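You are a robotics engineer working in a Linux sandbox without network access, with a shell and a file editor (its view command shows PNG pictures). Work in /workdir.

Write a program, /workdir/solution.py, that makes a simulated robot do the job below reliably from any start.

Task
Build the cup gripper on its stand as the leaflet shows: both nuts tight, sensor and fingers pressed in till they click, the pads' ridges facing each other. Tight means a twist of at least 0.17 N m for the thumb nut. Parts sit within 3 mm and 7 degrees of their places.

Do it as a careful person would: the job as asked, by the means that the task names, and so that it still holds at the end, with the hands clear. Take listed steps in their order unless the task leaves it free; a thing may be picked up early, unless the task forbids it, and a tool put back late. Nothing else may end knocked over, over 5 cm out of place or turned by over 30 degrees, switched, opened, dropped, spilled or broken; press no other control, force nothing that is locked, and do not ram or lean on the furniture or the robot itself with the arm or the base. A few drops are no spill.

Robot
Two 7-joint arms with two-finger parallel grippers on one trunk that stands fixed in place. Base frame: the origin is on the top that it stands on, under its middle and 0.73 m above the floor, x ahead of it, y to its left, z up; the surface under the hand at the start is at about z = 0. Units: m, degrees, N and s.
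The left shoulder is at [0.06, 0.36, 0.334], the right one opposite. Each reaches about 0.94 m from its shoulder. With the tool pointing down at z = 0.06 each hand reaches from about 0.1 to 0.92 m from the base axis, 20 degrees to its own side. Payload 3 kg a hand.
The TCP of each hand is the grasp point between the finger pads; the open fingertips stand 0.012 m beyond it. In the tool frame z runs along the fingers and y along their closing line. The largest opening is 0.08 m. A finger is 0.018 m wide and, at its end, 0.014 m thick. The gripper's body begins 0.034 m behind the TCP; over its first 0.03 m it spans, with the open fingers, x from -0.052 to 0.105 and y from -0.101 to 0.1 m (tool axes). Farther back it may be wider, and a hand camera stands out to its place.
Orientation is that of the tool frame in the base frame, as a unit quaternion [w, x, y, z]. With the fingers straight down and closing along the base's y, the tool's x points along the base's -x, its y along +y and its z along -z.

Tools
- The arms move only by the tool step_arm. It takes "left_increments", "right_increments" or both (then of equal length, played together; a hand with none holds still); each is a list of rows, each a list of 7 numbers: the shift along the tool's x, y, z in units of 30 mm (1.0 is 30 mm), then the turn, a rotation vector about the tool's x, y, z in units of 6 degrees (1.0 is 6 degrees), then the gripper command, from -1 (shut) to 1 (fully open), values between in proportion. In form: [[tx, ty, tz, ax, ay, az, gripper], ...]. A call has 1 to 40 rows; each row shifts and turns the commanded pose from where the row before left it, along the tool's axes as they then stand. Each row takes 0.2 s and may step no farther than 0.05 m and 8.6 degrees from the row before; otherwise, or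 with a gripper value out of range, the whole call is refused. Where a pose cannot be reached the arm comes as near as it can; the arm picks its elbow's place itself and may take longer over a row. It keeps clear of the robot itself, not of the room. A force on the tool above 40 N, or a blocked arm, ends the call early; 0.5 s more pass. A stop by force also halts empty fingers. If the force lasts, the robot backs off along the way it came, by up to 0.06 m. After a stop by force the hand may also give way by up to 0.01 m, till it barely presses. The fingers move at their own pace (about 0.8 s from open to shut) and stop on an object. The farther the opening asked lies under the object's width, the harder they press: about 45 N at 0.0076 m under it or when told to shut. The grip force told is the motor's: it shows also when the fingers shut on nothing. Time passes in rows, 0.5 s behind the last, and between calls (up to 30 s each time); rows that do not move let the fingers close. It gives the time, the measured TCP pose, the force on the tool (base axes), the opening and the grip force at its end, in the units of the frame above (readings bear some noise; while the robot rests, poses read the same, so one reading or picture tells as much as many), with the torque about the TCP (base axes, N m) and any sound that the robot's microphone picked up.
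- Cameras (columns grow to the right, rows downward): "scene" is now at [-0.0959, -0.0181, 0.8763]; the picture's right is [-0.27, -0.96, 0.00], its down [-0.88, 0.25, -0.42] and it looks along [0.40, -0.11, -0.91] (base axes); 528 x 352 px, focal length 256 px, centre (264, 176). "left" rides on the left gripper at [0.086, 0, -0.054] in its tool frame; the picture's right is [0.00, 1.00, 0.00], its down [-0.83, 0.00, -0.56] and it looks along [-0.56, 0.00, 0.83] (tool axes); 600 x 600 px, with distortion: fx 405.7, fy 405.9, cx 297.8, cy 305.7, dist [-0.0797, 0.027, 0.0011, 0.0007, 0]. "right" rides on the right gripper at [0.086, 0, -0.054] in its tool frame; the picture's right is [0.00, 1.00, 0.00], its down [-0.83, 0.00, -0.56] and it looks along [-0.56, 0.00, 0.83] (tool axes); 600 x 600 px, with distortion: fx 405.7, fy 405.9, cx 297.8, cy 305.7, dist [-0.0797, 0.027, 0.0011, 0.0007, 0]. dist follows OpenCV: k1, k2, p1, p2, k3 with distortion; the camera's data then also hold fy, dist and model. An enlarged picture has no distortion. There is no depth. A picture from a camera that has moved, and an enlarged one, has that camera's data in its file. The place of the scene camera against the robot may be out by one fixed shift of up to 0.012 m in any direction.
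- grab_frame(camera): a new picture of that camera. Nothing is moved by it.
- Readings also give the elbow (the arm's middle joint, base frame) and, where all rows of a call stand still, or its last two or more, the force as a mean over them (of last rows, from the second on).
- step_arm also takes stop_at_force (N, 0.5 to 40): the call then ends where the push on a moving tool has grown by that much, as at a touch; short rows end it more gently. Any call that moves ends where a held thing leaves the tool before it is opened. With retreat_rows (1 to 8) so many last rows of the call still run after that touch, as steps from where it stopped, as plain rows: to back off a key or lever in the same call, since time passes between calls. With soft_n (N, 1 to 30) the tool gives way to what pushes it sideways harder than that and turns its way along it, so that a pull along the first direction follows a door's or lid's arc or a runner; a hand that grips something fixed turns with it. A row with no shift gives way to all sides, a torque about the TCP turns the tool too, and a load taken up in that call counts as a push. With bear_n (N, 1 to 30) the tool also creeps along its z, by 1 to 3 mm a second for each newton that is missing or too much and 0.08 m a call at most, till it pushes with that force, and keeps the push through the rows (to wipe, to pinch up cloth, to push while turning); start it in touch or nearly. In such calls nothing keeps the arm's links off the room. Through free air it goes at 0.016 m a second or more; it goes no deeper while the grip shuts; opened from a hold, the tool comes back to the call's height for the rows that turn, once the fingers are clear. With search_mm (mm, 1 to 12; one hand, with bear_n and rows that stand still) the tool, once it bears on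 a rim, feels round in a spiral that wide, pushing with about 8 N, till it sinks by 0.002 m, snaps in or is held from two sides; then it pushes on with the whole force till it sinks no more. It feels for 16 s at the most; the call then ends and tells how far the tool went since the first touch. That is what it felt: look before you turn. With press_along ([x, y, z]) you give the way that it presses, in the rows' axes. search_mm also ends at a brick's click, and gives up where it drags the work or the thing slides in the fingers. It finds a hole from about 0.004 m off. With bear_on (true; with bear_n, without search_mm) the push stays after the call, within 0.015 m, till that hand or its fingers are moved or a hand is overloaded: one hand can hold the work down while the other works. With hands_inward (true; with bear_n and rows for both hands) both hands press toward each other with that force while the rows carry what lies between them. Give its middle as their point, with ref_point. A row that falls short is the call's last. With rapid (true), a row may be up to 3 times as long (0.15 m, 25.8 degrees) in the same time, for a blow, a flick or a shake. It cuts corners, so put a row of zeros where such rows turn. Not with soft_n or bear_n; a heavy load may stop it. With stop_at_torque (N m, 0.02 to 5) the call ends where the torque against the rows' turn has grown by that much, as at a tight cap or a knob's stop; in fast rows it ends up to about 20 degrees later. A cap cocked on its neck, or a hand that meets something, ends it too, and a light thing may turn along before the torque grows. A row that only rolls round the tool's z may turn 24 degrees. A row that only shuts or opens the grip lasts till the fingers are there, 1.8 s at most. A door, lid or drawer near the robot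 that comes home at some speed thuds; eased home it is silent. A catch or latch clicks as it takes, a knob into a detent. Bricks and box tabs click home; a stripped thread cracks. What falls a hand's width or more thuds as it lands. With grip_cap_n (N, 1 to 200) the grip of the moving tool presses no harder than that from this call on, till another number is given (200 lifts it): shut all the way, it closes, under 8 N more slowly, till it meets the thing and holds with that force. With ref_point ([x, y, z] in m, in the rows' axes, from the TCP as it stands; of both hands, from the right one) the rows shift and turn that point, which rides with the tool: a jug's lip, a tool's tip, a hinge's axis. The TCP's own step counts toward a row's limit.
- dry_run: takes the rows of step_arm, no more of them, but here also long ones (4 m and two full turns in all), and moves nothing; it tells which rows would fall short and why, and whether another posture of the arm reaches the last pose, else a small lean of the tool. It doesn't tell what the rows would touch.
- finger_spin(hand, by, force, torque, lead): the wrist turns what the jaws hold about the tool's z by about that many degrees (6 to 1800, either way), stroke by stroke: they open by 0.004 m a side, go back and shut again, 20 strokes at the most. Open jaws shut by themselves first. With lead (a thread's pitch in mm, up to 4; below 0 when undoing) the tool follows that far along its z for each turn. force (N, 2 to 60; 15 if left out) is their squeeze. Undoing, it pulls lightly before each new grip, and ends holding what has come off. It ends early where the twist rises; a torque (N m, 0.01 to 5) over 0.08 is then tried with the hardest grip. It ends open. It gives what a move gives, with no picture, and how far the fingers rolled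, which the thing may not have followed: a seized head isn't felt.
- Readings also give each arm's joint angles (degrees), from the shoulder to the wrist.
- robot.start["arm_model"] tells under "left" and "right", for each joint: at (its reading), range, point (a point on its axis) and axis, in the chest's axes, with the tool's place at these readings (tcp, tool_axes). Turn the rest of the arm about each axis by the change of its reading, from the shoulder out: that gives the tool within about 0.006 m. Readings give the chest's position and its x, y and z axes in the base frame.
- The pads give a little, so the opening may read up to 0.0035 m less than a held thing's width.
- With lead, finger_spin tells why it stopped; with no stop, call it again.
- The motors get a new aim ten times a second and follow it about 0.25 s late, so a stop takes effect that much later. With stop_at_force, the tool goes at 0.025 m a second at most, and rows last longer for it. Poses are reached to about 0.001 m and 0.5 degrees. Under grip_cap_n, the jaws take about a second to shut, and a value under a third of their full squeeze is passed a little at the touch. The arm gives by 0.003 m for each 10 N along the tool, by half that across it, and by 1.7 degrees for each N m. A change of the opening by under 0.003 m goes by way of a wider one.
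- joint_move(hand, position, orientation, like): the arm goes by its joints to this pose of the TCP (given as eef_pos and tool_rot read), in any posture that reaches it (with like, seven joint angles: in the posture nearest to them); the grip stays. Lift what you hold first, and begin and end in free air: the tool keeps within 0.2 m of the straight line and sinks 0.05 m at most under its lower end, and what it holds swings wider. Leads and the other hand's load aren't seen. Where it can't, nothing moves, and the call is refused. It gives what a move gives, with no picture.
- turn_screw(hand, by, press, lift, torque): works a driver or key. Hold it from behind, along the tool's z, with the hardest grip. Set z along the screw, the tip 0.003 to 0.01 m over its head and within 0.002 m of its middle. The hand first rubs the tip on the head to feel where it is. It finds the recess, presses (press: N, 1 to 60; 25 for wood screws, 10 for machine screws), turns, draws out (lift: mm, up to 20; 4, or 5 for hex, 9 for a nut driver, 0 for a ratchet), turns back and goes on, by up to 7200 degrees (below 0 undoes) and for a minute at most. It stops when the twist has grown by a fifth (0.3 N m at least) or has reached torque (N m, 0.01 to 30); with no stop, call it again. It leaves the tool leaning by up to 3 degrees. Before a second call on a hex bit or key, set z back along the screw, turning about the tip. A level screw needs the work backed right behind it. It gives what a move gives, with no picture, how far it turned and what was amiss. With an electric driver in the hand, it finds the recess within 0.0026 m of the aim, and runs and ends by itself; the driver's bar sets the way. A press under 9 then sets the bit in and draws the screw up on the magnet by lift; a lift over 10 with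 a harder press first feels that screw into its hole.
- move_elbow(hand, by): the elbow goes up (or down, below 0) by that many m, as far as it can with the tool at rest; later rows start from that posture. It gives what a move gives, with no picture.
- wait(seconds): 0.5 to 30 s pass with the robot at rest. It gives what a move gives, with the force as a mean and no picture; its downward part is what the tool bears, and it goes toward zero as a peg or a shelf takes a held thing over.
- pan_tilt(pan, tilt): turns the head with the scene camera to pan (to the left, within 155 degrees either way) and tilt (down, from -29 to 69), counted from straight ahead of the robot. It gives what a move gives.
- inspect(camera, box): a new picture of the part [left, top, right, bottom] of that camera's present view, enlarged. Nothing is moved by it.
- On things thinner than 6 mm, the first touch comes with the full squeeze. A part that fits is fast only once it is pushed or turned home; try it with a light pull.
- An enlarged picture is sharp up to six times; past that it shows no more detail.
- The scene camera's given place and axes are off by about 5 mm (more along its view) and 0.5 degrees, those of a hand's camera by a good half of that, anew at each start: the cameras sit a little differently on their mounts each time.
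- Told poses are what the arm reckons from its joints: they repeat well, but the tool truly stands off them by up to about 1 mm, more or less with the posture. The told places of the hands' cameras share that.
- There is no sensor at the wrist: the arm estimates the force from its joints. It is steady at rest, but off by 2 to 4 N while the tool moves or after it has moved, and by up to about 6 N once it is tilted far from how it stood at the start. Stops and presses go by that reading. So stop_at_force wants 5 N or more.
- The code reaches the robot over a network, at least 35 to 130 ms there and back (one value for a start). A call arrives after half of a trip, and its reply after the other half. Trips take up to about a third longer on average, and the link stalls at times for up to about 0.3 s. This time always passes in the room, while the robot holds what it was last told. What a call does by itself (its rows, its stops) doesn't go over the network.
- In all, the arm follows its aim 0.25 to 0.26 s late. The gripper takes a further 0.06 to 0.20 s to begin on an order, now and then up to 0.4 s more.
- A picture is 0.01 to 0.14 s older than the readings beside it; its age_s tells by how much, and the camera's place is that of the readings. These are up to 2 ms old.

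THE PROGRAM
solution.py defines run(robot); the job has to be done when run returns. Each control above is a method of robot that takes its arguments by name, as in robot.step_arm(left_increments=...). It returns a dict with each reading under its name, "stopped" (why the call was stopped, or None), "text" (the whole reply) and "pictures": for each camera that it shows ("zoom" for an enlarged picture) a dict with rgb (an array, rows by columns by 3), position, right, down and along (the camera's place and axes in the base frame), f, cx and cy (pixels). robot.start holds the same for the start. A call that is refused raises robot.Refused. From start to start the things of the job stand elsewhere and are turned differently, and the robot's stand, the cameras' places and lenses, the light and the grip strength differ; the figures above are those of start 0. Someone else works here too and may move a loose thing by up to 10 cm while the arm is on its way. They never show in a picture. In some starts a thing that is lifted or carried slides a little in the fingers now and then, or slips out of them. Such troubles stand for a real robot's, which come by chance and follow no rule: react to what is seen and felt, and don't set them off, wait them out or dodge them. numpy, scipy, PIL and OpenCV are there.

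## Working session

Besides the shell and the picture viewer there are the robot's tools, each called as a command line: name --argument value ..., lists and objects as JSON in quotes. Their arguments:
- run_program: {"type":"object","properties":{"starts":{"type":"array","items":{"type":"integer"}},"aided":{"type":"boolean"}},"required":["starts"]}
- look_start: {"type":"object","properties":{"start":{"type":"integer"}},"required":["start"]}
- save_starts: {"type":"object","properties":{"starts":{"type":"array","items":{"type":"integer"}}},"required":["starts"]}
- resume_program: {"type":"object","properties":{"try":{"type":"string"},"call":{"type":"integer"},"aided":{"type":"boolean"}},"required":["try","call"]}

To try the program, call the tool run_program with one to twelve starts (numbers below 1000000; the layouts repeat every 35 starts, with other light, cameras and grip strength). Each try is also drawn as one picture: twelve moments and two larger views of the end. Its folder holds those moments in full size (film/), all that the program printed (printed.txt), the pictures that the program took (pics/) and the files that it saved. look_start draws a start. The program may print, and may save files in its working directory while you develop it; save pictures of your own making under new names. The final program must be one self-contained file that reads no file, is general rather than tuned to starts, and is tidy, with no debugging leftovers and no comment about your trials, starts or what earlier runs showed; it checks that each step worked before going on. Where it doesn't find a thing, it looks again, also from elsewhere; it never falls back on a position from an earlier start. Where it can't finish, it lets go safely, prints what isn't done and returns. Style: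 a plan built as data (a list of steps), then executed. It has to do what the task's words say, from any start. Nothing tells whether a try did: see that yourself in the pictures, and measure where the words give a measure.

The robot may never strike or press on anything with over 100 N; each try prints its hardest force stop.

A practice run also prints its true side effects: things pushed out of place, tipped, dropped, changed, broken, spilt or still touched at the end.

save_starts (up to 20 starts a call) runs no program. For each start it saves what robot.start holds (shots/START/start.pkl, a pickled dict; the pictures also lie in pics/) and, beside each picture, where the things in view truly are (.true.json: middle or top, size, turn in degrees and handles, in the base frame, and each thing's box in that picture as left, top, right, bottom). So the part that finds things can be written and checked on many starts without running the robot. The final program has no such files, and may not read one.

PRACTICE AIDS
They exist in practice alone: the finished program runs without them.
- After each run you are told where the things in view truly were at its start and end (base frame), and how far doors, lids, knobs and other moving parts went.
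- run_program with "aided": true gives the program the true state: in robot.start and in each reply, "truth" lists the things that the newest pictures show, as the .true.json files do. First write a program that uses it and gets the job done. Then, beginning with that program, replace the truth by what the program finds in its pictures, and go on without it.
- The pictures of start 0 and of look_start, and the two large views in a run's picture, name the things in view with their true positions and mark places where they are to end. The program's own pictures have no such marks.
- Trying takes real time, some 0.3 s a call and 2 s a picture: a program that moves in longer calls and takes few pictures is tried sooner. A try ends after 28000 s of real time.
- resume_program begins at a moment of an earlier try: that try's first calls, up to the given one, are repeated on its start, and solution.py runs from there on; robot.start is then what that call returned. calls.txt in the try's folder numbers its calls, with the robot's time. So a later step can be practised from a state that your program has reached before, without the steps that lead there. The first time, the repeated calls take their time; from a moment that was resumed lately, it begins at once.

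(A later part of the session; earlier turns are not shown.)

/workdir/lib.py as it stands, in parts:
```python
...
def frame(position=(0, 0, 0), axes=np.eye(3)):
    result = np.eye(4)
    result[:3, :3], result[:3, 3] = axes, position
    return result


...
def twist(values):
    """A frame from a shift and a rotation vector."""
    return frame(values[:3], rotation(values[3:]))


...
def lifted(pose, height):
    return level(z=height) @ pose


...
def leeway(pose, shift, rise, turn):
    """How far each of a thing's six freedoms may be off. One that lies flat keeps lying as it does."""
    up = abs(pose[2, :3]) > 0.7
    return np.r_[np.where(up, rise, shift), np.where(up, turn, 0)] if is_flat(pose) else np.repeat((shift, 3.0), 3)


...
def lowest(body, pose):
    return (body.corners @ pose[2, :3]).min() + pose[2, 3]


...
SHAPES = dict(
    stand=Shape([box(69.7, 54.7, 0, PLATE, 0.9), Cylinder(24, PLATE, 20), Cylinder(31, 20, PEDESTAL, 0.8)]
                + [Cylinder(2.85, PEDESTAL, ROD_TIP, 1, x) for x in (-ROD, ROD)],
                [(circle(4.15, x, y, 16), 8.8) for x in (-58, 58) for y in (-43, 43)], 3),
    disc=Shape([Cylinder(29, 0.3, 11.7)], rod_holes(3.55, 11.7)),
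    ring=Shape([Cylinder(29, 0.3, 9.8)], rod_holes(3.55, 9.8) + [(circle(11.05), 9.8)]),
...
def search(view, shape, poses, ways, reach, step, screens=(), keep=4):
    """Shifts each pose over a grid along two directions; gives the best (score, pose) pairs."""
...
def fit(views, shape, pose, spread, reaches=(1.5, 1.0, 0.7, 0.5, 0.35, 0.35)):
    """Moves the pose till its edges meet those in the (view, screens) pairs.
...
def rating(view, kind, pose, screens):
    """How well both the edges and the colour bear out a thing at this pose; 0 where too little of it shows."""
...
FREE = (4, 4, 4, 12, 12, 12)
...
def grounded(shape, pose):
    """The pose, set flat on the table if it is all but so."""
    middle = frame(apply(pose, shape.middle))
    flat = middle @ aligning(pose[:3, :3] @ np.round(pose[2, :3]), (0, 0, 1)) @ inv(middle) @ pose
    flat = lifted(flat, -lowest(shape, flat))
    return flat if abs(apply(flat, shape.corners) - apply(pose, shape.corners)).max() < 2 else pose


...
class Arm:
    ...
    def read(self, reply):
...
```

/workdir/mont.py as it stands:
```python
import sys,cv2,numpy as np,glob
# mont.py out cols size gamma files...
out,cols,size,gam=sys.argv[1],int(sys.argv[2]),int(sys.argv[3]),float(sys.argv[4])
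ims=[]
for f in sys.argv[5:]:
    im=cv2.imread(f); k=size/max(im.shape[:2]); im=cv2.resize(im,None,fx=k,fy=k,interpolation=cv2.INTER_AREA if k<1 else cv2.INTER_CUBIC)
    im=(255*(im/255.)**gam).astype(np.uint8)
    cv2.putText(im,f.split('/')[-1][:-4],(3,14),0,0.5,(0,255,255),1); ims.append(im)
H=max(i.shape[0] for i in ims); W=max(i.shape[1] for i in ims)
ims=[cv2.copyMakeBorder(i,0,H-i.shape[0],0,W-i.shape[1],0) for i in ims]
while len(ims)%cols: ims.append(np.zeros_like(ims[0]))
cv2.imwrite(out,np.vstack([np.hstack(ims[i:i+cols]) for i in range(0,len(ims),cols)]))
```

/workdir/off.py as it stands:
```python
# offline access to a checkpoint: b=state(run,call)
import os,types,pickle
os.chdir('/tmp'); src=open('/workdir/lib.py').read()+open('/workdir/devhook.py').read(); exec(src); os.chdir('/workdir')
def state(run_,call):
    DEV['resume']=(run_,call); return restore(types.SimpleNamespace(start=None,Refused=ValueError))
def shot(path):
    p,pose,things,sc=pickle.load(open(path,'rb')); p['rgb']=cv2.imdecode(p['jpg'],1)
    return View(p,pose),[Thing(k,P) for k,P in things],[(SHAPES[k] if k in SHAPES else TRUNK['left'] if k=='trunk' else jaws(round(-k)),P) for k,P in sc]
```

```bash
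cd /workdir && d=runs/034_start370; python3 mont.py /tmp/m.png 3 520 1 $d/o114* $d/o115*.jpg $d/o128*.jpg $d/o145*.jpg $d/o146*.jpg $d/o156*.jpg 2>&1 | tail -1; ls $d/o114*;  python3 mont.py /tmp/m.png 3 520 1 $d/o114*.jpg $d/o115*.jpg $d/o128*.jpg $d/o145*.jpg $d/o146*.jpg $d/o156*.jpg; awk '$1>=1175 && $1<=1480' runs/034_start360/log.txt | cut -c1-260 | grep -v '# err' | head -150
```

```text
AttributeError: 'NoneType' object has no attribute 'shape'
runs/034_start370/o114_first_stop.jpg
runs/034_start370/o114_first_stop.pkl
1175    # o198_second_nut
1175   close 0.94 [-0.16  0.02 -0.3  -0.    0.   -0.  ] 0.95
1177    # o199_held_nut
1177   took shut [ 0.09 -0.08  0.01 -0.    0.    0.  ] w 21.6 bias [ 0.    0.    0.1  -0.08  0.4   0.  ] 0.94
1180 SETBACK the nut slipped out
1184    stop left time: 1184.8
1184    dry left hand would fall short: row 1, 2, 3, 4, 5, 6, 7 (row 1: the arm would meet the other arm; short by 0.019 m and 0.0 degrees; another posture of the arm reaches the last pose)
1184    dry left hand would fall short: row 1, 2, 3, 4, 5, 6, 7 (row 1: the arm would meet the other arm; short by 0.019 m and 0.0 degrees; another posture of the arm reaches the last pose)
1184    dry left hand would fall short: row 3, 4, 5, 6, 7, 8, 9, 10, 25, 27, 29, 30, 33 (row 3: the arm would meet the other arm; short by 0.011 m and 6.0 degrees; another posture of the arm reaches the last pose)
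1184 == checkpoint nut call 858
1207    # joints left [ -8.2 -24.5   0.1 134.5  -1.9  82.1  -7.9]
1208    # o200_round_
1208    # o201_round_
1211    # joints left [ -9.3 -23.9  -0.2 131.3  -5.4 106.2  -9.2]
1212    # o202_round_
1212    # o203_round_
1212    # o204_round_
1212    # o205_round_
1217    # joints left [-34.3 -26.4 -22.7 136.3 -10.6  68.6   9.1]
1223    # joints right [  9.8 -20.3  20.9 127.3  22.7 102.4  26.3]
1224    # o206_round_
1224    # o207_round_
1224    # o208_round_
1224    # o209_round_
1228    # joints right [  7.3 -20.   22.1 129.3  13.3  80.5  24.1]
1229    # o210_round_
1229    # o211_round_
1234    # joints right [ -7.  -24.8  -1.3 134.9  -2.1  81.8  -7.7]
1236    # o212_round_
1236    # o213_round_
1239    # joints right [ -8.  -24.1  -1.3 131.4  -5.7 106.   -9. ]
1240    # o214_round_
1240    # o215_round_
1240    # o216_round_
1240    # o217_round_
1253    # joints right [  34.4  -32.2  -27.9  166.2  -20.8   44.9 -187.9]
1263    # joints right [-41.7 -25.3 -16.3 136.5  -7.4  68.1   6.4]
1273    # joints left [ 47.5  33.7  23.9  92.  -15.5  57.8 -24.1]
1279    # joints left [ 51.9  47.   19.7  68.4 -15.5  66.9 -88.5]
1280   located nut(323,-353,-93|0.66) [-0.99  0.1   0.05 10.4 ] 3 [ 313.03 -359.64    0.    301.36 -290.61  135.  ] 3
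1280    # o218_locate_nut
1280    # o219_locate_nut
1280    # o220_locate_nut
1280 == checkpoint nut call 920
1280 grasp left nut(323,-353,-93|2.00) [311 -357 15 yaw -157 tilt -12] 0 36.0 88
1285    # joints left [ 52.   59.7  23.6  67.2 -10.   56.5 -87.5]
1287    # o221_round_
1287    # o222_first_nut
1293    # o223_second_nut
1293   close 0.76 [ 1.08 -0.09  1.   -0.83  1.21  0.08] 0.78
1296    # o224_held_nut
1296   took shut [ 0.21 -0.44  0.56 -1.47  0.78  1.49] w 21.6 bias [ 0.02  0.02  0.11 -0.08  0.16  0.01] 0.8
1300   load [-0.1   0.07  0.09 -0.02  0.13 -0.03] 0.76
1300    # o225_load_nut
1300   load [-0.1   0.06  0.06 -0.03  0.28 -0.04] 0.8
1300    # o226_load_nut
1300   put nut(326,-304,50|0.60) [-1.   -0.   -0.   11.55] [317 -297 15 yaw 140 tilt -10]
1303    stop left stopped in row 7 (left hand): the held thing left the tool; the commanded pose is now the measured one [  8.73  17.73  -0.94  -3.99   0.43 -27.02]
1303 SETBACK the left hand was stopped on its way
1318    # joints left [-29.1 -27.3 -27.1 136.  -12.8  69.2  10.9]
1328    # joints right [  35.7  -27.7  -24.3  163.7  -16.4   43.  -191.6]
1338    # joints right [-40.6 -25.4 -17.2 136.4  -7.9  68.3   6.9]
1346    # joints left [ 41.1  32.1  28.8  96.2 -18.1  56.5 -22.7]
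1354    # joints left [  56.9   66.8   28.1   34.1  -25.9   82.7 -146.6]
1355   located nut(336,-280,128|0.01) [ -0.59  -0.01  -0.81 116.47] 3 [ 325.66 -325.37    0.    325.66 -325.37  135.  ] 4
1355    # o227_locate_nut
1355    # o228_locate_nut
1355    # o229_locate_nut
1374    # joints left [-88.9 -26.9  25.4 136.1  12.   69.  -10.5]
1383    # joints right [  22.    -8.4  -15.2  147.1   -3.5   41.  -202.3]
1390    # joints right [ -3.3 -21.   -8.3 160.   -4.8  40.9 -93.9]
1398    # joints right [ -9.6 -20.7  25.5 157.9  13.4  41.9  92.7]
1400   located nut(414,-355,-101|0.65) [-0.8  -0.6  -0.04 11.67] 3 [ 422.15 -362.56    0.    439.61 -293.67  135.  ] 3
1400    # o230_locate_nut
1400    # o231_locate_nut
1400    # o232_locate_nut
1400 == checkpoint nut call 985
1400 grasp left nut(414,-355,-101|2.00) [421 -356 25 yaw 170 tilt 24] 0 37.01655628222454 121
1408    # joints right [-35.  -26.  -22.1 136.  -10.1  68.9   8.4]
1429    # joints left [ -99.3  -56.9  161.8   73.8   -9.4   39.6 -110.4]
1430    # o233_round_
1430    # o234_first_nut
1437    # o235_second_nut
1437   close 0.8 [ 2.15  1.5  -0.32 -0.16  0.33  0.07] 0.66
1440    # o236_held_nut
1440   took shut [-0.51  0.61  0.82  1.47  0.58  0.09] w 0.0 bias [ 0.    0.   -0.06 -0.01  0.02  0.  ] 0.72
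1440 SETBACK the nut did not come up
1444 == checkpoint nut call 1007
1444 == checkpoint nut call 1007
1444 == checkpoint nut call 1007
1444 == checkpoint nut call 1007
1444 == checkpoint nut call 1007
1444 == checkpoint nut call 1007
1444 SETBACK no nut is to be seen
1444 SETBACK the left hand has no way there
1478    stop left time: 1478.6
1478 SETBACK the left hand has no way there
1480 end 1011
```

View /tmp/m.png

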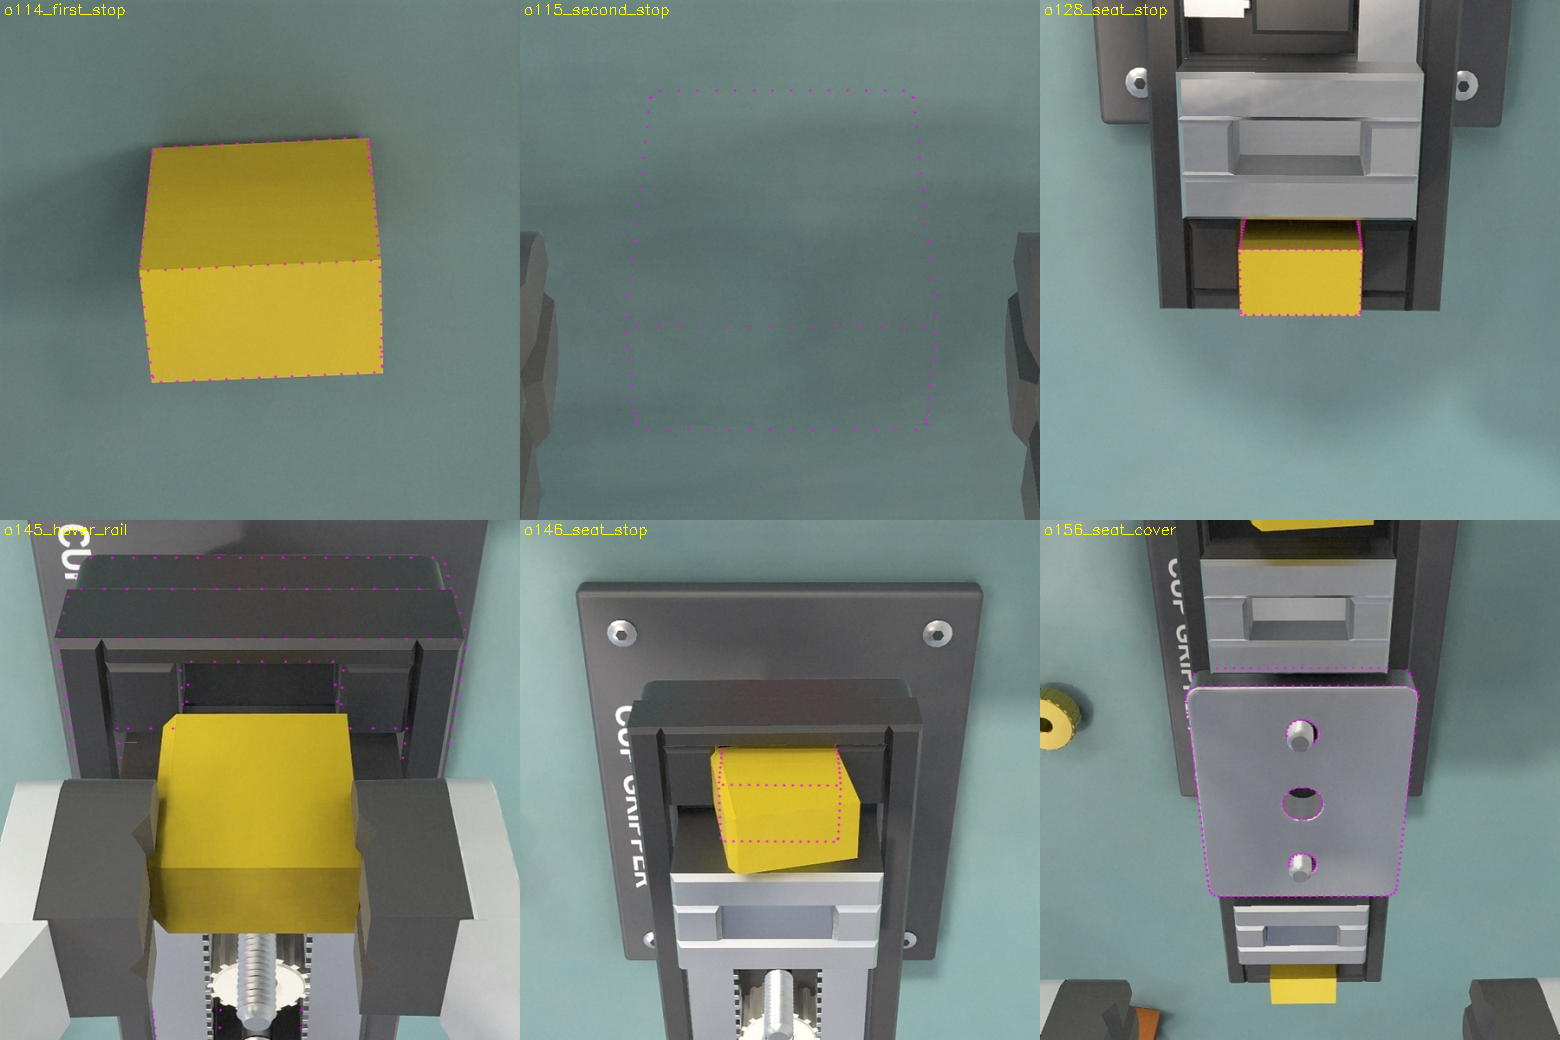

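```bash
cd /workdir && d=runs/034_start360; python3 mont.py /tmp/m.png 3 520 1 $d/o223*.jpg $d/o224*.jpg $d/o231*.jpg $d/o234*.jpg $d/o235*.jpg $d/o236*.jpg; cat > t_stat.py <<'E'
import glob,re,collections,sys
import numpy as np
seat=collections.defaultdict(list); wid=collections.defaultdict(list); fl=[]; n=0
for f in sorted(glob.glob('runs/03[1-9]*/log.txt')+glob.glob('runs/04*/log.txt')):
    L=open(f).read().split('\n')
    for i,l in enumerate(L):
        m=re.search(r'  seat \[(.*?)\] ([\d.]+) ',l)
        if m: seat[re.search(r'seat_(\w+)',L[i+1]).group(1)].append(float(m.group(2)))
        m=re.search(r'took shut .* w ([\d.]+)',l)
        if m: wid[re.search(r'held_(\w+)',L[i-1]).group(1)].append(float(m.group(1)))
        m=re.search(r'# joints (\w+) \[(.*)\]',l)
        if m:
            j=np.array(m.group(2).split(),float); n+=1
            if abs(j[2])>35: fl.append((f[5:18],l[:100]))
for k,v in seat.items(): print(k,np.sort(v)[:12],'median',np.median(v),len(v))
for k,v in wid.items(): print(k,sorted(collections.Counter(np.round(np.array(v)*2)/2).items()))
print(n,len(fl)); [print(x) for x in fl[:40]]
E
python3 t_stat.py | sed 's/np.float64//g'
```

```text
disc [0.91 0.93 0.93 0.93 0.93 0.94 0.94 0.95 0.95 0.95 0.96 0.96] median 0.95 15
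ring [0.86 0.86 0.87 0.87 0.89 0.9  0.91 0.91 0.92 0.93 0.93 0.94] median 0.91 15
motor [0.83 0.89 0.91 0.91 0.91 0.91 0.92 0.92 0.92 0.92 0.92 0.92] median 0.92 16
rail [0.4  0.4  0.44 0.45 0.46 0.47 0.47 0.48 0.48 0.49 0.51 0.52] median 0.48 16
pinion [0.45 0.54 0.54 0.57 0.57 0.59 0.6  0.61 0.62 0.64 0.68 0.74] median 0.61 15
slide [0.59 0.61 0.62 0.63 0.64 0.65 0.65 0.66 0.66 0.66 0.67 0.67] median 0.69 31
stop [0.18 0.24 0.38 0.45 0.51 0.64 0.65 0.67 0.69 0.69 0.7  0.7 ] median 0.735 30
cover [0.8  0.81 0.84 0.85 0.85 0.86 0.88 0.89 0.89 0.9  0.91 0.91] median 0.89 15
nut [0.74 0.81 0.83 0.83 0.84 0.84 0.84 0.84 0.85 0.85 0.85 0.86] median 0.87 27
sensor [0.86 0.88 0.91 0.91 0.92 0.92 0.92 0.93 0.94 0.94 0.95] median 0.92 11
finger [0.64 0.77 0.79 0.79 0.79 0.8  0.8  0.81 0.83 0.83 0.84 0.86] median 0.83 19
pad [0.55 0.77 0.81 0.81 0.83 0.83 0.84 0.85 0.86 0.86 0.87 0.87] median 0.86 17
disc [((57.0), 11), ((57.5), 7)]
ring [((57.0), 17), ((57.5), 1)]
motor [((57.0), 1), ((57.5), 17)]
rail [((51.5), 5), ((52.0), 19), ((53.5), 1)]
pinion [((14.5), 4), ((15.0), 16)]
slide [((23.0), 3), ((23.5), 7), ((38.0), 38)]
stop [((11.0), 3), ((11.5), 4), ((19.5), 36), ((20.0), 1), ((21.0), 2)]
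cover [((51.5), 10), ((52.0), 9), ((63.0), 1), ((63.5), 2)]
nut [((0.0), 1), ((21.0), 1), ((21.5), 16), ((22.0), 24)]
sensor [((12.5), 8), ((13.0), 13)]
finger [((7.5), 8), ((8.0), 1), ((19.0), 1), ((21.0), 3), ((21.5), 16), ((71.0), 1)]
pad [((21.0), 1), ((22.5), 2), ((30.5), 9), ((31.0), 21), ((34.0), 1)]
1648 92
('031_start111/', '  35    # joints left [ 13.5  -5.2  39.3 147.  -17.3  41.1 -65.4]')
('031_start111/', ' 107    # joints right [   9.6   11.6   44.7  130.9  -12.1   41.7 -181.1]')
('031_start111/', ' 138    # joints right [ 15.    7.5  37.3 134.2  -7.4  40.  -80.8]')
('031_start111/', ' 590    # joints left [ -4.   14.4 -38.8 153.3  25.   62.7  -2. ]')
('031_start119/', '  35    # joints left [ 13.3  -5.   39.4 146.8 -17.7  41.4 -65.2]')
('031_start119/', ' 106    # joints right [   9.7   11.6   44.6  130.8  -12.2   41.7 -181. ]')
('031_start119/', ' 134    # joints right [ 17.2   5.6  35.4 136.2  -5.   39.3 -82.7]')
('031_start119/', ' 253    # joints right [ 20.    6.1  38.3 142.   -6.8  33.  -11.1]')
('031_start123/', '  48    # joints left [ 16.1 -14.   38.3 155.2  14.6  36.6  75.9]')
('031_start123/', ' 102    # joints right [  13.7    6.3   45.1  136.3   -6.9   39.4 -184.5]')
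('031_start123/', ' 272    # joints right [   9.5   13.5   43.3  134.4  -15.7   36.8 -160.6]')
('031_start123/', ' 386    # joints right [ 13.   12.   36.1 137.7   2.3  23.7 -44.6]')
('031_start123/', '1259    # joints right [ 28.5 -15.7  36.6 151.8  14.3  41.9  24.9]')
('031_start123/', '1279    # joints right [ 44.3  41.5  36.6  83.6 -25.9  63.8 -77.5]')
('031_start123/', '1402    # joints right [ 41.3 -15.9  38.5 151.7  15.2  42.2  24.1]')
('031_start123/', '1596    # joints left [ 41.3 -12.6  41.6 149.1  12.6  40.9  85.9]')
('031_start123/', '1699    # joints right [-33.5  -3.3 -40.4 160.7  -2.4  45.8   3.7]')
('032_start123/', '1213    # joints right [  24.8   -3.5   40.1  152.4  120.6   22.8 -139. ]')
('032_start123/', '1230    # joints right [ 17.2  -0.2  41.4 139.5   0.3  40.9 -31.6]')
('032_start123/', '1249    # joints right [ 20.3  -0.1  44.3 145.5   0.   35.  -25.7]')
('033_start201/', '  36    # joints left [ 19.1  -3.8  42.6 145.5 -18.3  41.8 -64.8]')
('033_start201/', ' 120    # joints right [  5.2  -4.9  43.9 145.7  26.9  44.2  57.9]')
('033_start201/', ' 531    # joints right [ 11.9 -12.4  41.  149.   12.3  41.   25.8]')
('033_start201/', ' 926    # joints right [ 48.2  -0.5 -53.9 142.1  17.7  32.1 111.1]')
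('033_start201/', '1017    # joints right [ 49.8  76.   50.3  50.1 -40.1  66.8 -71.8]')
('033_start201/', '1050    # joints right [-18.8  10.   65.  149.   -2.5  18.2 -42.4]')
('033_start201/', '1159    # joints left [ 33.2 -13.5  39.  150.1  13.   41.3  85.7]')
('033_start201/', '1442    # joints left [  78.7  -14.8  -42.3  150.5  -15.3   41.5 -143.6]')
('033_start201/', '1984    # joints right [ 42.1  -6.4  38.1 141.6  35.7  53.9  56.4]')
('033_start204/', '  28    # joints left [   7.7   11.2   46.   132.1  -12.5   40.4 -161.6]')
('033_start204/', '1314    # joints left [  12.9    5.2   39.8  169.  -122.    43.5  -11.3]')
('033_start204/', '1737    # joints left [ 20.7  13.4  36.9 148.3 -54.4  20.8  99.2]')
('033_start213/', '  35    # joints left [  4.4 -13.4  44.7 153.7  -8.3  39.3 -71.1]')
('033_start213/', '  43    # joints left [  0.2  15.1  41.9 123.9  -8.8  75.3   7.4]')
('033_start213/', '  49    # joints left [  2.4 -13.2  40.7 154.   14.2  37.1 -10.4]')
('033_start213/', ' 604    # joints right [ 43.7  72.3  54.   59.2 -42.3  69.1 -84.4]')
('033_start213/', ' 930    # joints left [-23.1   5.1  56.1 144.1  -7.8  33.5 -50.7]')
('033_start213/', ' 971    # joints left [-17.6   2.6  53.2 149.2  -4.1  29.2 -50.9]')
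('033_start213/', '1102    # joints left [ 45.3   0.9  36.1 138.5  -0.6  40.8 -98.7]')
('033_start213/', '1218    # joints left [  61.8   -9.5  -59.2  145.2  -12.5   40.4 -146. ]')
```

View /tmp/m.png

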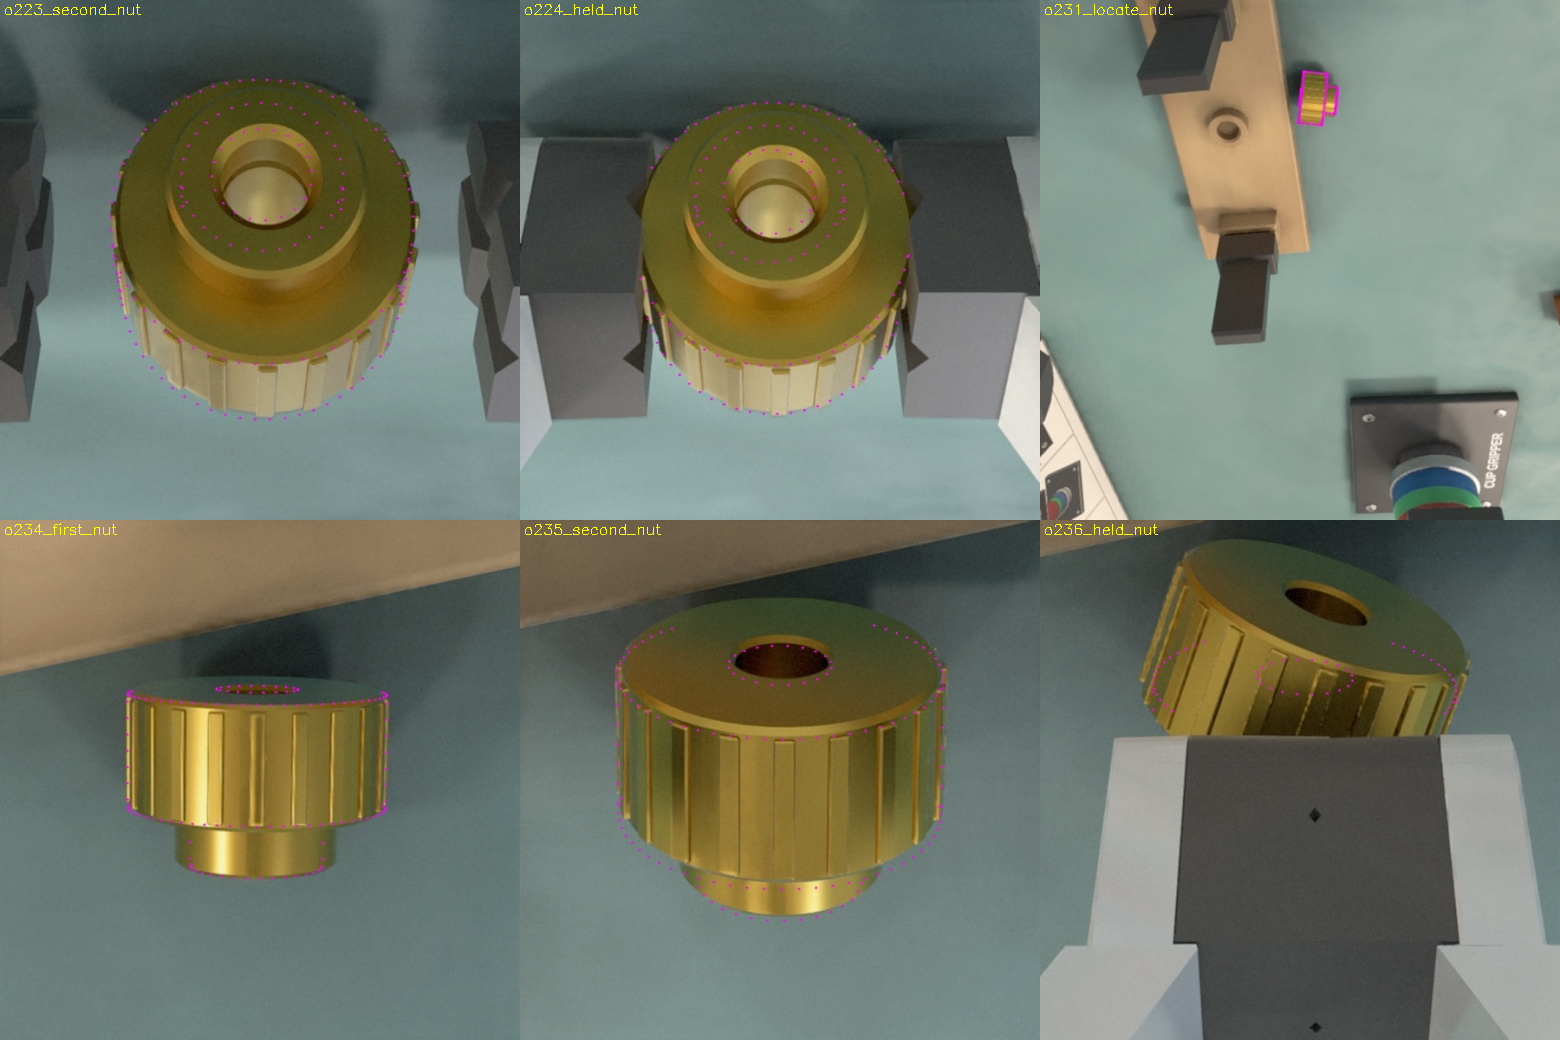

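```bash
cd /workdir && python3 - <<'E'
import glob,re
import numpy as np
for f in sorted(glob.glob('runs/03[1-9]*/log.txt')):
    L=open(f).read().split('\n'); last={}
    for i,l in enumerate(L):
        m=re.search(r'# joints (\w+) \[(.*)\]',l)
        if m:
            j=np.array(m.group(2).split(),float)
            if abs(j[2])>60 or abs(j[4])>100: print(f[5:18],l[:90],'<-',last.get(m.group(1)))
            last[m.group(1)]=j
E
grep -c ' dry ' runs/034*/log.txt; grep -h ' stop ' runs/03[34]*/log.txt | grep -v 'grasp\|checkpoint\|SETBACK\|left the tool\|sight' | cut -c1-150 | sed 's/[0-9.]\+/N/g' | cut -c1-110 | sort | uniq -c | sort -rn | head -20; cat t_mc.py
```

```text
032_start123/ 1213    # joints right [  24.8   -3.5   40.1  152.4  120.6   22.8 -139. ] <- [ -3.6  35.1  -3.4 112.   36.9  70.5  25.5]
033_start201/ 1050    # joints right [-18.8  10.   65.  149.   -2.5  18.2 -42.4] <- [ 49.8  76.   50.3  50.1 -40.1  66.8 -71.8]
033_start201/ 1603    # joints left [ -0.9   8.   -1.8 160.3 105.5  41.2  15.9] <- [  13.7   18.8   11.   132.6  -23.3   55.8 -196. ]
033_start204/ 1314    # joints left [  12.9    5.2   39.8  169.  -122.    43.5  -11.3] <- [-37.5 -26.  -19.8 136.6  -9.3  68.2   7.9]
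033_start204/ 1335    # joints left [  27.8    0.6   30.2  148.8  110.8   24.1 -136.9] <- [  12.9    5.2   39.8  169.  -122.    43.5  -11.3]
033_start218/ 1784    # joints left [-15.4   1.2  66.9 164.7  -4.7  15.4  26.3] <- [-57.1 -24.6  -2.3 136.2  -1.2  68.1   1. ]
034_start360/ 1167    # joints left [ 35.9  73.8  62.9  71.4 -64.7  70.7 -65.9] <- [ 22.4   3.   35.3 144.3  -4.3  34.1 -28.9]
034_start360/ 1429    # joints left [ -99.3  -56.9  161.8   73.8   -9.4   39.6 -110.4] <- [-88.9 -26.9  25.4 136.1  12.   69.  -10.5]
034_start370/ 1144    # joints right [ -26.6    1.3   61.1  149.    88.5   34.4 -134.1] <- [ 56.9  50.5   8.5  85.1 -51.4  73.1 -42.6]
runs/034_start354/log.txt:0
runs/034_start357/log.txt:4
runs/034_start360/log.txt:3
runs/034_start365/log.txt:1
runs/034_start366/log.txt:0
runs/034_start370/log.txt:4
runs/034_start377/log.txt:9
runs/034_start378/log.txt:0
     39 N    stop left stopped in row N (left hand): the force on the tool changed by as much as was asked; the comman
     10  N    stop right stopped in row N (right hand): the force on the tool changed by as much as was asked; the com
      8  N    stop left stopped in row N (left hand): the force on the tool changed by as much as was asked; the comma
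      2 N    stop right stopped in row N (right hand): the force on the tool changed by as much as was asked; the comm
      2 N    stop left time: N
      1 N FORCED DROP way stop [N N  N]
      1 N FORCED DROP hover stop [N N N]
      1 N FORCED DROP hover stop [N -N N]
      1 N    stop right stopped in row N (right hand): the force on the tool passed its limit at N N (the readings are
      1  N    stop right time: N
      1  N    stop right stopped in row N (right hand): the force on the tool passed its limit at N N (the readings ar
# offline Monte Carlo of dropped parts: python3 t_mc.py first last
from t_plan import *
KINDS=[s.kind for s in PLAN if isinstance(s,Step) for _ in s.seats]
def case(seed):
    R=np.random.default_rng(seed); n=int(R.integers(35)); idx=seed%len(KINDS); kind=KINDS[idx]
    b=setup(n); T=b.table
    for k in KINDS[:idx]:
        st=T.steps[k]; b.verify(None,st,T.open_seats(st)[0])
        if T.of_kind(k): T.loose.remove(T.of_kind(k)[0])
    if not T.of_kind(kind): return None
    p=T.of_kind(kind)[0]; T.loose.remove(p); T.loose=[t for t in T.loose if t.kind!=kind]
    st=T.steps[kind]
    while len(T.open_seats(st))>1: b.verify(None,st,T.open_seats(st)[-1])
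    T.expected[kind]=1
    mode=['origin','way','stand'][R.choice(3,p=(.4,.3,.3))]; rests=all_rests(kind); sh=SHAPES[kind]
    for _ in range(300):
        c={'origin':p.middle[:2]+R.normal(0,25,2),'way':p.middle[:2]+(T.stand[:2,3]-p.middle[:2])*R.uniform(0,.8)+R.normal(0,40,2),'stand':T.stand[:2,3]+R.normal(0,75,2)}[mode]
        r=rests[R.integers(len(rests))]; r=level(yaw=R.uniform(0,360))@r; r=frame(np.r_[c-apply(r,sh.middle)[:2],0])@r
        loc=apply(inv(T.stand),[*c,0]); plate=abs(loc[0])<66 and abs(loc[1])<51
        t=Thing(kind,lifted(r,8.05*plate),EXAMINED)
        if all(o.shape.distance(apply(inv(o.pose),t.cloud)).min()>-.01 and sh.distance(apply(inv(t.pose),o.cloud)).min()>-.01 for o in T.loose+T.assembly+[T.leaflet]) and TRUNK['left'].distance(t.cloud).min()>0: break
    else: return None
    T.loose.append(t); b.active=min(b.arms,key=lambda a:norm(a.chain.base-c))
    return b,st,t,'%d L%d %s %s%s at(%d,%d) rel(%d,%d) up%s'%(seed,n,kind,mode,'+plate'*int(plate),*c,*loc[:2],np.round(t.pose[2,:3],1))
import signal
def late(*a): raise TimeoutError
signal.signal(signal.SIGALRM,late)
if __name__=='__main__':
  seeds=range(int(sys.argv[1]),int(sys.argv[2]),int(sys.argv[3])) if sys.argv[1]!='-' else map(int,sys.argv[2:])
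  for seed in seeds:
    c=case(seed)
    if not c: continue
    signal.alarm(70); b,st,t,name=c; out.clear(); t0=time.time()
    try: b.add_parts(st); res='ok  '
    except Setback as e: res='FAIL'; out.append(str(e))
    except TimeoutError: res='SLOW'
    print(res,name,'%ds'%(time.time()-t0),' | '.join(out),flush=True)
```

```bash
cd /workdir && ls runs/033_start201 | grep -v '^o[0-9]\|^state' ; grep -hE '(disc|ring|pinion|stop|cover|plate)' runs/*/truth.txt | awk '$NF>150' | head -20; for r in runs/033* runs/026* runs/029* runs/030*; do [ -f $r/truth.txt ] && awk -v r=$r '$NF>150{print r, $0}' $r/truth.txt | head -8; done; grep -h 'located \(disc\|ring\|pinion\|cover\|stop\)' runs/03*/log.txt | cut -c1-100 | head -40
```

```text
calls.txt
film
film.png
log.txt
pics
printed.txt
solution.py
truth.txt
 293 adapter disc [191.  36.  17.] -101.0 159
 295 adapter disc [185.  38.  11.] -102.0 170
 361 adapter disc [186.  40.  17.] -102.0 170
 363 adapter disc [185.  40.  87.] -102.0 170
 371 adapter disc [368.   1. 155.] 86.0 170
 374 adapter disc [313.   2. 140.] 86.0 170
 375 adapter disc [312.   2. 130.] 86.0 170
 380 adapter disc [314.   1. 123.] 86.0 171
 381 adapter disc [314.   0. 122.] 86.0 171
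 383 adapter disc [312.   3. 141.] 86.0 170
 391 adapter disc [360.  -1. 156.] -90.0 175
 395 adapter disc [313.   0. 132.] -90.0 176
 396 adapter disc [313.  -1. 122.] -90.0 176
 406 adapter disc [362.   2. 147.] 90.0 175
 410 adapter disc [307.   2. 132.] 90.0 175
 411 adapter disc [307.   2. 123.] 90.0 175
 414 adapter disc [308.   1. 121.] 90.0 176
 423 adapter disc [309.   0.  77.] 90.0 175
 424 adapter disc [310.   0.  77.] 90.0 175
 425 adapter disc [310.   0.  34.] 88.0 180
runs/033_start201  787 rail housing [339. 208.  10.] 124.0 180
runs/033_start201  877 rail housing [339. 208.  14.] 124.0 180
runs/033_start201  878 rail housing [339. 208.  86.] 124.0 180
runs/033_start201 1426 toothed slide [380.  28.   9.] 63.0 164
runs/033_start201 1428 toothed slide [379.  29.   7.] 62.0 170
runs/033_start201 1509 toothed slide [379.  28.  13.] 61.0 170
runs/033_start201 1510 toothed slide [385.  42.  82.] 61.0 170
runs/033_start201 1517 toothed slide [335. 210.  78.] 2.0 166
runs/033_start204 1895 cup pad [429. 209.  66.] -80.0 161
runs/033_start204 1896 cup pad [429. 209.  67.] -80.0 161
runs/033_start204 1898 cup pad [438. 160.  36.] -80.0 161
runs/033_start204 1899 cup pad [440. 151.  30.] -80.0 161
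runs/033_start204 1901 cup pad [440. 150.  23.] -80.0 161
runs/033_start204 1902 cup pad [439. 156.  17.] -80.0 180
runs/033_start204 1924 cup pad [439. 156.  23.] -80.0 180
runs/033_start204 1925 cup pad [439. 156.  93.] -80.0 180
runs/026_start26  293 adapter disc [191.  36.  17.] -101.0 159
runs/026_start26  295 adapter disc [185.  38.  11.] -102.0 170
runs/026_start26  361 adapter disc [186.  40.  17.] -102.0 170
runs/026_start26  363 adapter disc [185.  40.  87.] -102.0 170
runs/026_start26  371 adapter disc [368.   1. 155.] 86.0 170
runs/026_start26  374 adapter disc [313.   2. 140.] 86.0 170
runs/026_start26  375 adapter disc [312.   2. 130.] 86.0 170
runs/026_start26  380 adapter disc [314.   1. 123.] 86.0 171
 228   located disc(309,0,88|0.79) [ 0.01  0.    1.   27.18] 3 [309.98  -1.33   0.   309.98  -1.33 1
 288   located ring(452,268,-13|0.84) [-0.   0.   1.  -0.3] 3 [452.23 267.91   0.   452.23 267.91 13
1073   located pinion(370,1,41|0.45) [-0.73 -0.43  0.53  6.8 ] 3 [365.02  -0.44   0.   365.02  -0.44
1160   located pinion(271,-16,92|0.19) [ 0.36 -0.92  0.15  8.75] 3 [266.38 -16.19   0.   266.64  18.
1184   located pinion(260,21,-105|0.23) [ 0.99 -0.14  0.04 15.08] 3 [254.96  53.43   0.   331.61 -21
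1207   located pinion(368,5,-77|0.78) [-0.11 -0.66  0.75  5.05] 3 [374.24   9.29   0.   358.81 -29.4
1739   located stop(311,-72,91|0.73) [-0.01 -0.01  1.   88.13] 3 [310.55 -72.99   0.   310.55 -72.99
1865   located stop(310,71,-91|0.70) [-0.03 -0.02  1.   87.45] 3 [309.74  71.89   0.   309.74  71.89
1985   located cover(64,86,-1|0.88) [-0.  0.  1.  0.] 3 [ 65.34  87.58   0.    65.34  87.58 135.  ] 
 634   located stop(361,21,-91|0.66) [-0.04  0.    1.   87.85] 3 [360.3   22.51   0.   360.3   22.51
 262   located disc(414,107,96|0.76) [-0.04  0.48  0.88 14.04] 3 [414.82 101.67   0.   414.82 101.67
 574   located ring(360,99,-89|0.90) [ 0.    0.01  1.   40.3 ] 3 [360.66  99.53   0.   360.66  99.53
1003   located pinion(360,100,91|0.72) [-0.02 -0.01  1.   88.32] 3 [359.71 100.68   0.   359.71 100.
1228   located stop(441,303,-7|0.88) [-0. -0.  1.  0.] 3 [441.21 303.85   0.   441.21 303.85 135.  ]
1357   located stop(360,173,90|0.68) [ 0.01  0.02  1.   88.07] 3 [359.77 173.53   0.   359.77 173.53
1412   located cover(360,99,91|0.88) [-0.   -0.    1.   98.57] 3 [359.46 100.79   0.   359.46 100.79
 711   located stop(295,199,-150|0.91) [ 0.01  1.   -0.01 12.26] 3 [290.68 208.68   0.   290.68 208.
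 254   located disc(119,146,-119|0.35) [-0.  -0.   1.  -0.3] 2 [129.54 218.82   0.   129.54 218.82 1
 535   located stop(535,228,-174|0.89) [-0.01  1.   -0.   12.52] 3 [504.24 168.65   0.   504.24 168.
 757   located cover(488,292,-2|0.72) [0. 0. 1. 0.] 3 [478.57 243.21   0.   478.57 243.21 135.  ] 10
```

```bash
cd /workdir && awk '$1>=290 && $1<=440' runs/026_start26/log.txt | grep -o 'o[0-9]*_[a-z]*_[a-z]*' | tr '\n' ' '; echo; grep -o 'o[0-9]*_\(first\|second\|seat\)_\(disc\|ring\|pinion\|cover\)' runs/034_start378/log.txt | tr '\n' ' '; echo;  grep -o 'o[0-9]*_\(first\|second\|seat\)_\(disc\|ring\|pinion\|cover\)' runs/033_start201/log.txt | tr '\n' ' '; grep -E 'disc|ring|pinion|cover|stop' runs/033_start2*/truth.txt | awk '$NF>100' | cut -c1-100 | head
```

```text
o039_load_disc o040_aside_ o041_round_ o042_round_ o043_round_ o044_round_ o045_round_ o046_round_ o047_round_ o048_round_ o049_round_ o050_round_ o051_round_ o052_round_ o053_round_ o054_first_disc o055_second_disc o056_held_disc o057_load_disc o058_aside_ o059_load_disc o060_hover_stand o061_load_disc o062_aside_ o063_load_disc o064_hover_stand o065_load_disc o066_aside_ o067_load_disc o068_hover_stand o069_seat_disc o070_round_ o071_first_ring 
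o036_first_disc o037_second_disc o044_seat_disc o046_first_ring o047_second_ring o054_seat_ring o076_first_pinion o077_second_pinion o084_seat_pinion o135_first_cover o136_second_cover o143_first_cover o144_second_cover o151_seat_cover 
o036_first_disc o037_second_disc o046_first_ring o047_second_ring o053_first_ring o054_second_ring o062_seat_ring o185_first_pinion o186_second_pinion o226_first_pinion o227_second_pinion o234_first_pinion o235_second_pinion o242_seat_pinion o354_first_cover o355_second_cover o362_first_cover o363_second_cover o371_seat_cover 
```

```bash
cd /workdir && a=runs/026_start26; b=runs/034_start378; python3 mont.py /tmp/m.png 4 420 1 $a/o054_first_disc.jpg $a/o069_seat_disc.jpg $b/o036_first_disc.jpg $b/o044_seat_disc.jpg $b/o046_first_ring.jpg $b/o076_first_pinion.jpg $b/o135_first_cover.jpg $b/o143_first_cover.jpg runs/033_start201/o226_first_pinion.jpg runs/033_start201/o234_first_pinion.jpg runs/033_start201/o354_first_cover.jpg runs/033_start201/o362_first_cover.jpg; grep -E 'pinion|cover' runs/033_start201/truth.txt | awk '$1>1000' | cut -c1-70 | awk 'NR%3==0' | head -30
```

```text
1045 pinion [ 422. -186.  227.] 145.0 0
1051 pinion [368.   0.  15.] 135.0 18
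1232 pinion [398.   5.  80.] 101.0 39
1241 pinion [412. 212.  16.] 169.0 6
1260 pinion [411. 212.  10.] 167.0 1
1268 pinion [310.   0. 118.] -161.0 0
1274 pinion [311.   0.  98.] -161.0 0
1911 cover plate [37. 93.  8.] -14.0 5
1917 cover plate [64. 87.  5.] -2.0 0
2029 cover plate [385.   0. 147.] 90.0 1
2035 cover plate [309.   1. 127.] 90.0 0
2041 cover plate [311.   1. 105.] 90.0 0
```

View /tmp/m.png

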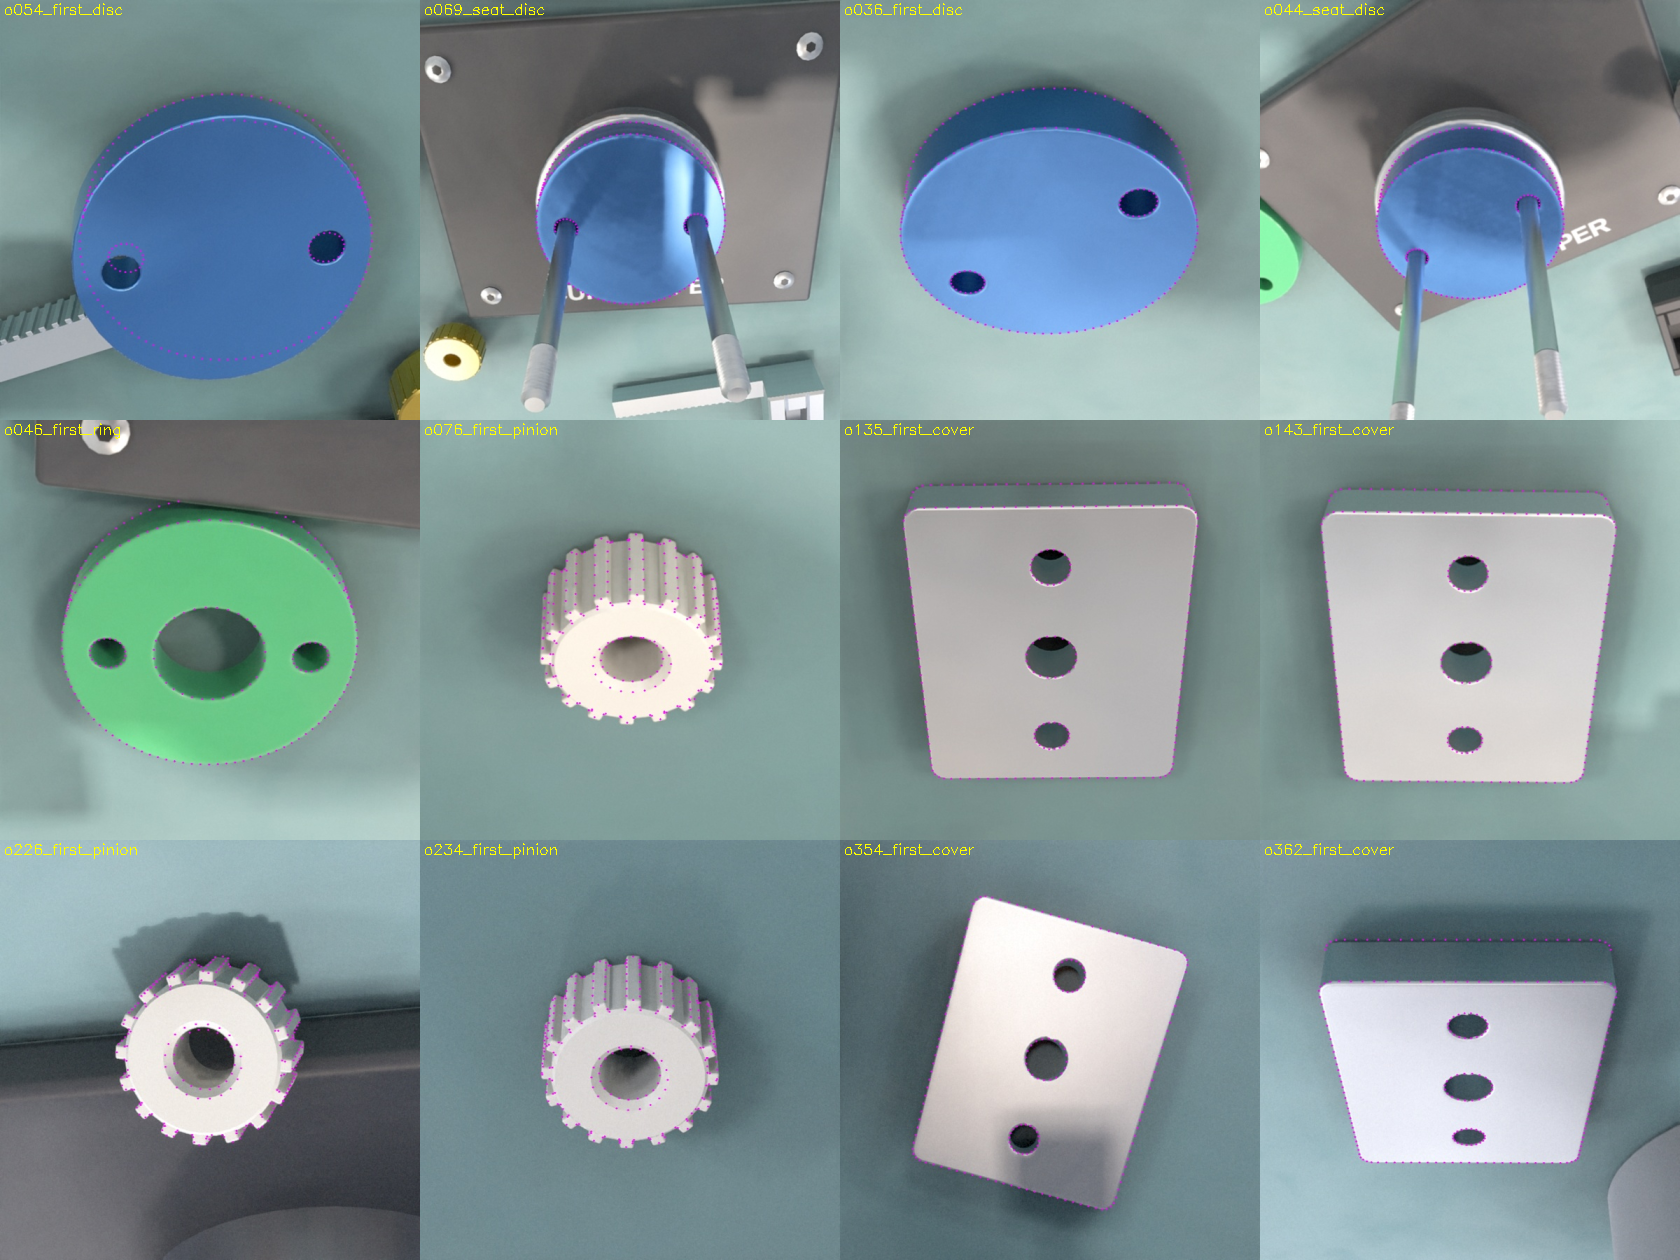

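```bash
cd /workdir && export OMP_NUM_THREADS=1 && ls runs/034_start370/o11[6-9]* && grep -n -B1 -A4 'located stop(295' runs/03*/log.txt | cut -c1-120; cat > t_b.py <<'E'
from off import *
import glob
for pat in ('runs/034_start370/o11[6-8]_locate*.pkl',):
    S=[shot(p) for p in sorted(glob.glob(pat))]; views=[(v,sc) for v,_,sc in S]; P=S[0][1][0].pose
    sh=SHAPES['stop']
    print(P, lowest(sh,P))
    mid=frame(sh.middle)
    for name,Q in (('as is',P),('+90',P@mid@twist((0,0,0,90,0,0))@inv(mid)),('-90',P@mid@twist((0,0,0,-90,0,0))@inv(mid))):
        F=fit(views,sh,Q,FREE,(3,2.5,2,1.5,1,.7,.5,.5)); G=grounded(sh,F)
        print(name,'up',F[2],'low',lowest(sh,F),[round(rating(v,'stop',F,s),2) for v,s in views],[round(rating(v,'stop',G,s),2) for v,s in views])
        G=grounded(sh,lifted(F,-lowest(sh,F))); H=fit(views,sh,G,leeway(G,3,.3,5),(1.5,1,.7,.5,.5))
        print('   down',lowest(sh,H),[round(rating(v,'stop',H,s),2) for v,s in views])
E
python3 t_b.py; d=runs/034_start370; python3 mont.py /tmp/m.png 3 520 1 $d/o11[6-8]_loc*.jpg $d/o130*.jpg $d/o131*.jpg $d/o138*.jpg
```

```text
runs/034_start370/o116_locate_stop.jpg
runs/034_start370/o116_locate_stop.pkl
runs/034_start370/o117_locate_stop.jpg
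runs/034_start370/o117_locate_stop.pkl
runs/034_start370/o118_locate_stop.jpg
runs/034_start370/o118_locate_stop.pkl
runs/034_start370/o119_round_.jpg
runs/034_start360/log.txt-521- 710    # joints right [ 34.3  20.4  27.7 111.9 -11.8  50.7 -84.8]
runs/034_start360/log.txt:522: 711   located stop(295,199,-150|0.91) [ 0.01  1.   -0.01 12.26] 3 [290.68 208.68   0.   2
runs/034_start360/log.txt-523- 711    # o133_locate_stop
runs/034_start360/log.txt-524- 711    # o134_locate_stop
runs/034_start360/log.txt-525- 711    # o135_locate_stop
runs/034_start360/log.txt-526- 711 == checkpoint stop call 510
[[ -1.    -0.01  -0.09 535.43]
 [ -0.09  -0.     1.   228.4 ]
 [ -0.01   1.    -0.    12.52]
 [  0.     0.     0.     1.  ]] 2.2479941418228577
as is up [-0.01  1.    0.   12.51] low 2.229555958794803 [np.float64(0.78), np.float64(0.58), np.float64(0.93)] [np.float64(0.78), np.float64(0.58), np.float64(0.93)]
   down 0.1787497938893896 [np.float64(0.57), np.float64(0.4), np.float64(0.65)]
+90 up [-0.01  0.02 -1.   23.89] low 1.636424977218173 [np.float64(0.77), np.float64(0.54), np.float64(0.87)] [np.float64(0.77), np.float64(0.54), np.float64(0.87)]
   down 0.17798956972080404 [np.float64(0.41), np.float64(0.56), np.float64(0.74)]
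-90 up [-0.01 -0.02  1.    1.2 ] low 0.9529135748363502 [np.float64(0.78), np.float64(0.54), np.float64(0.87)] [np.float64(0.68), np.float64(0.38), np.float64(0.58)]
   down 0.22536558131206585 [np.float64(0.48), np.float64(0.54), np.float64(0.83)]
```

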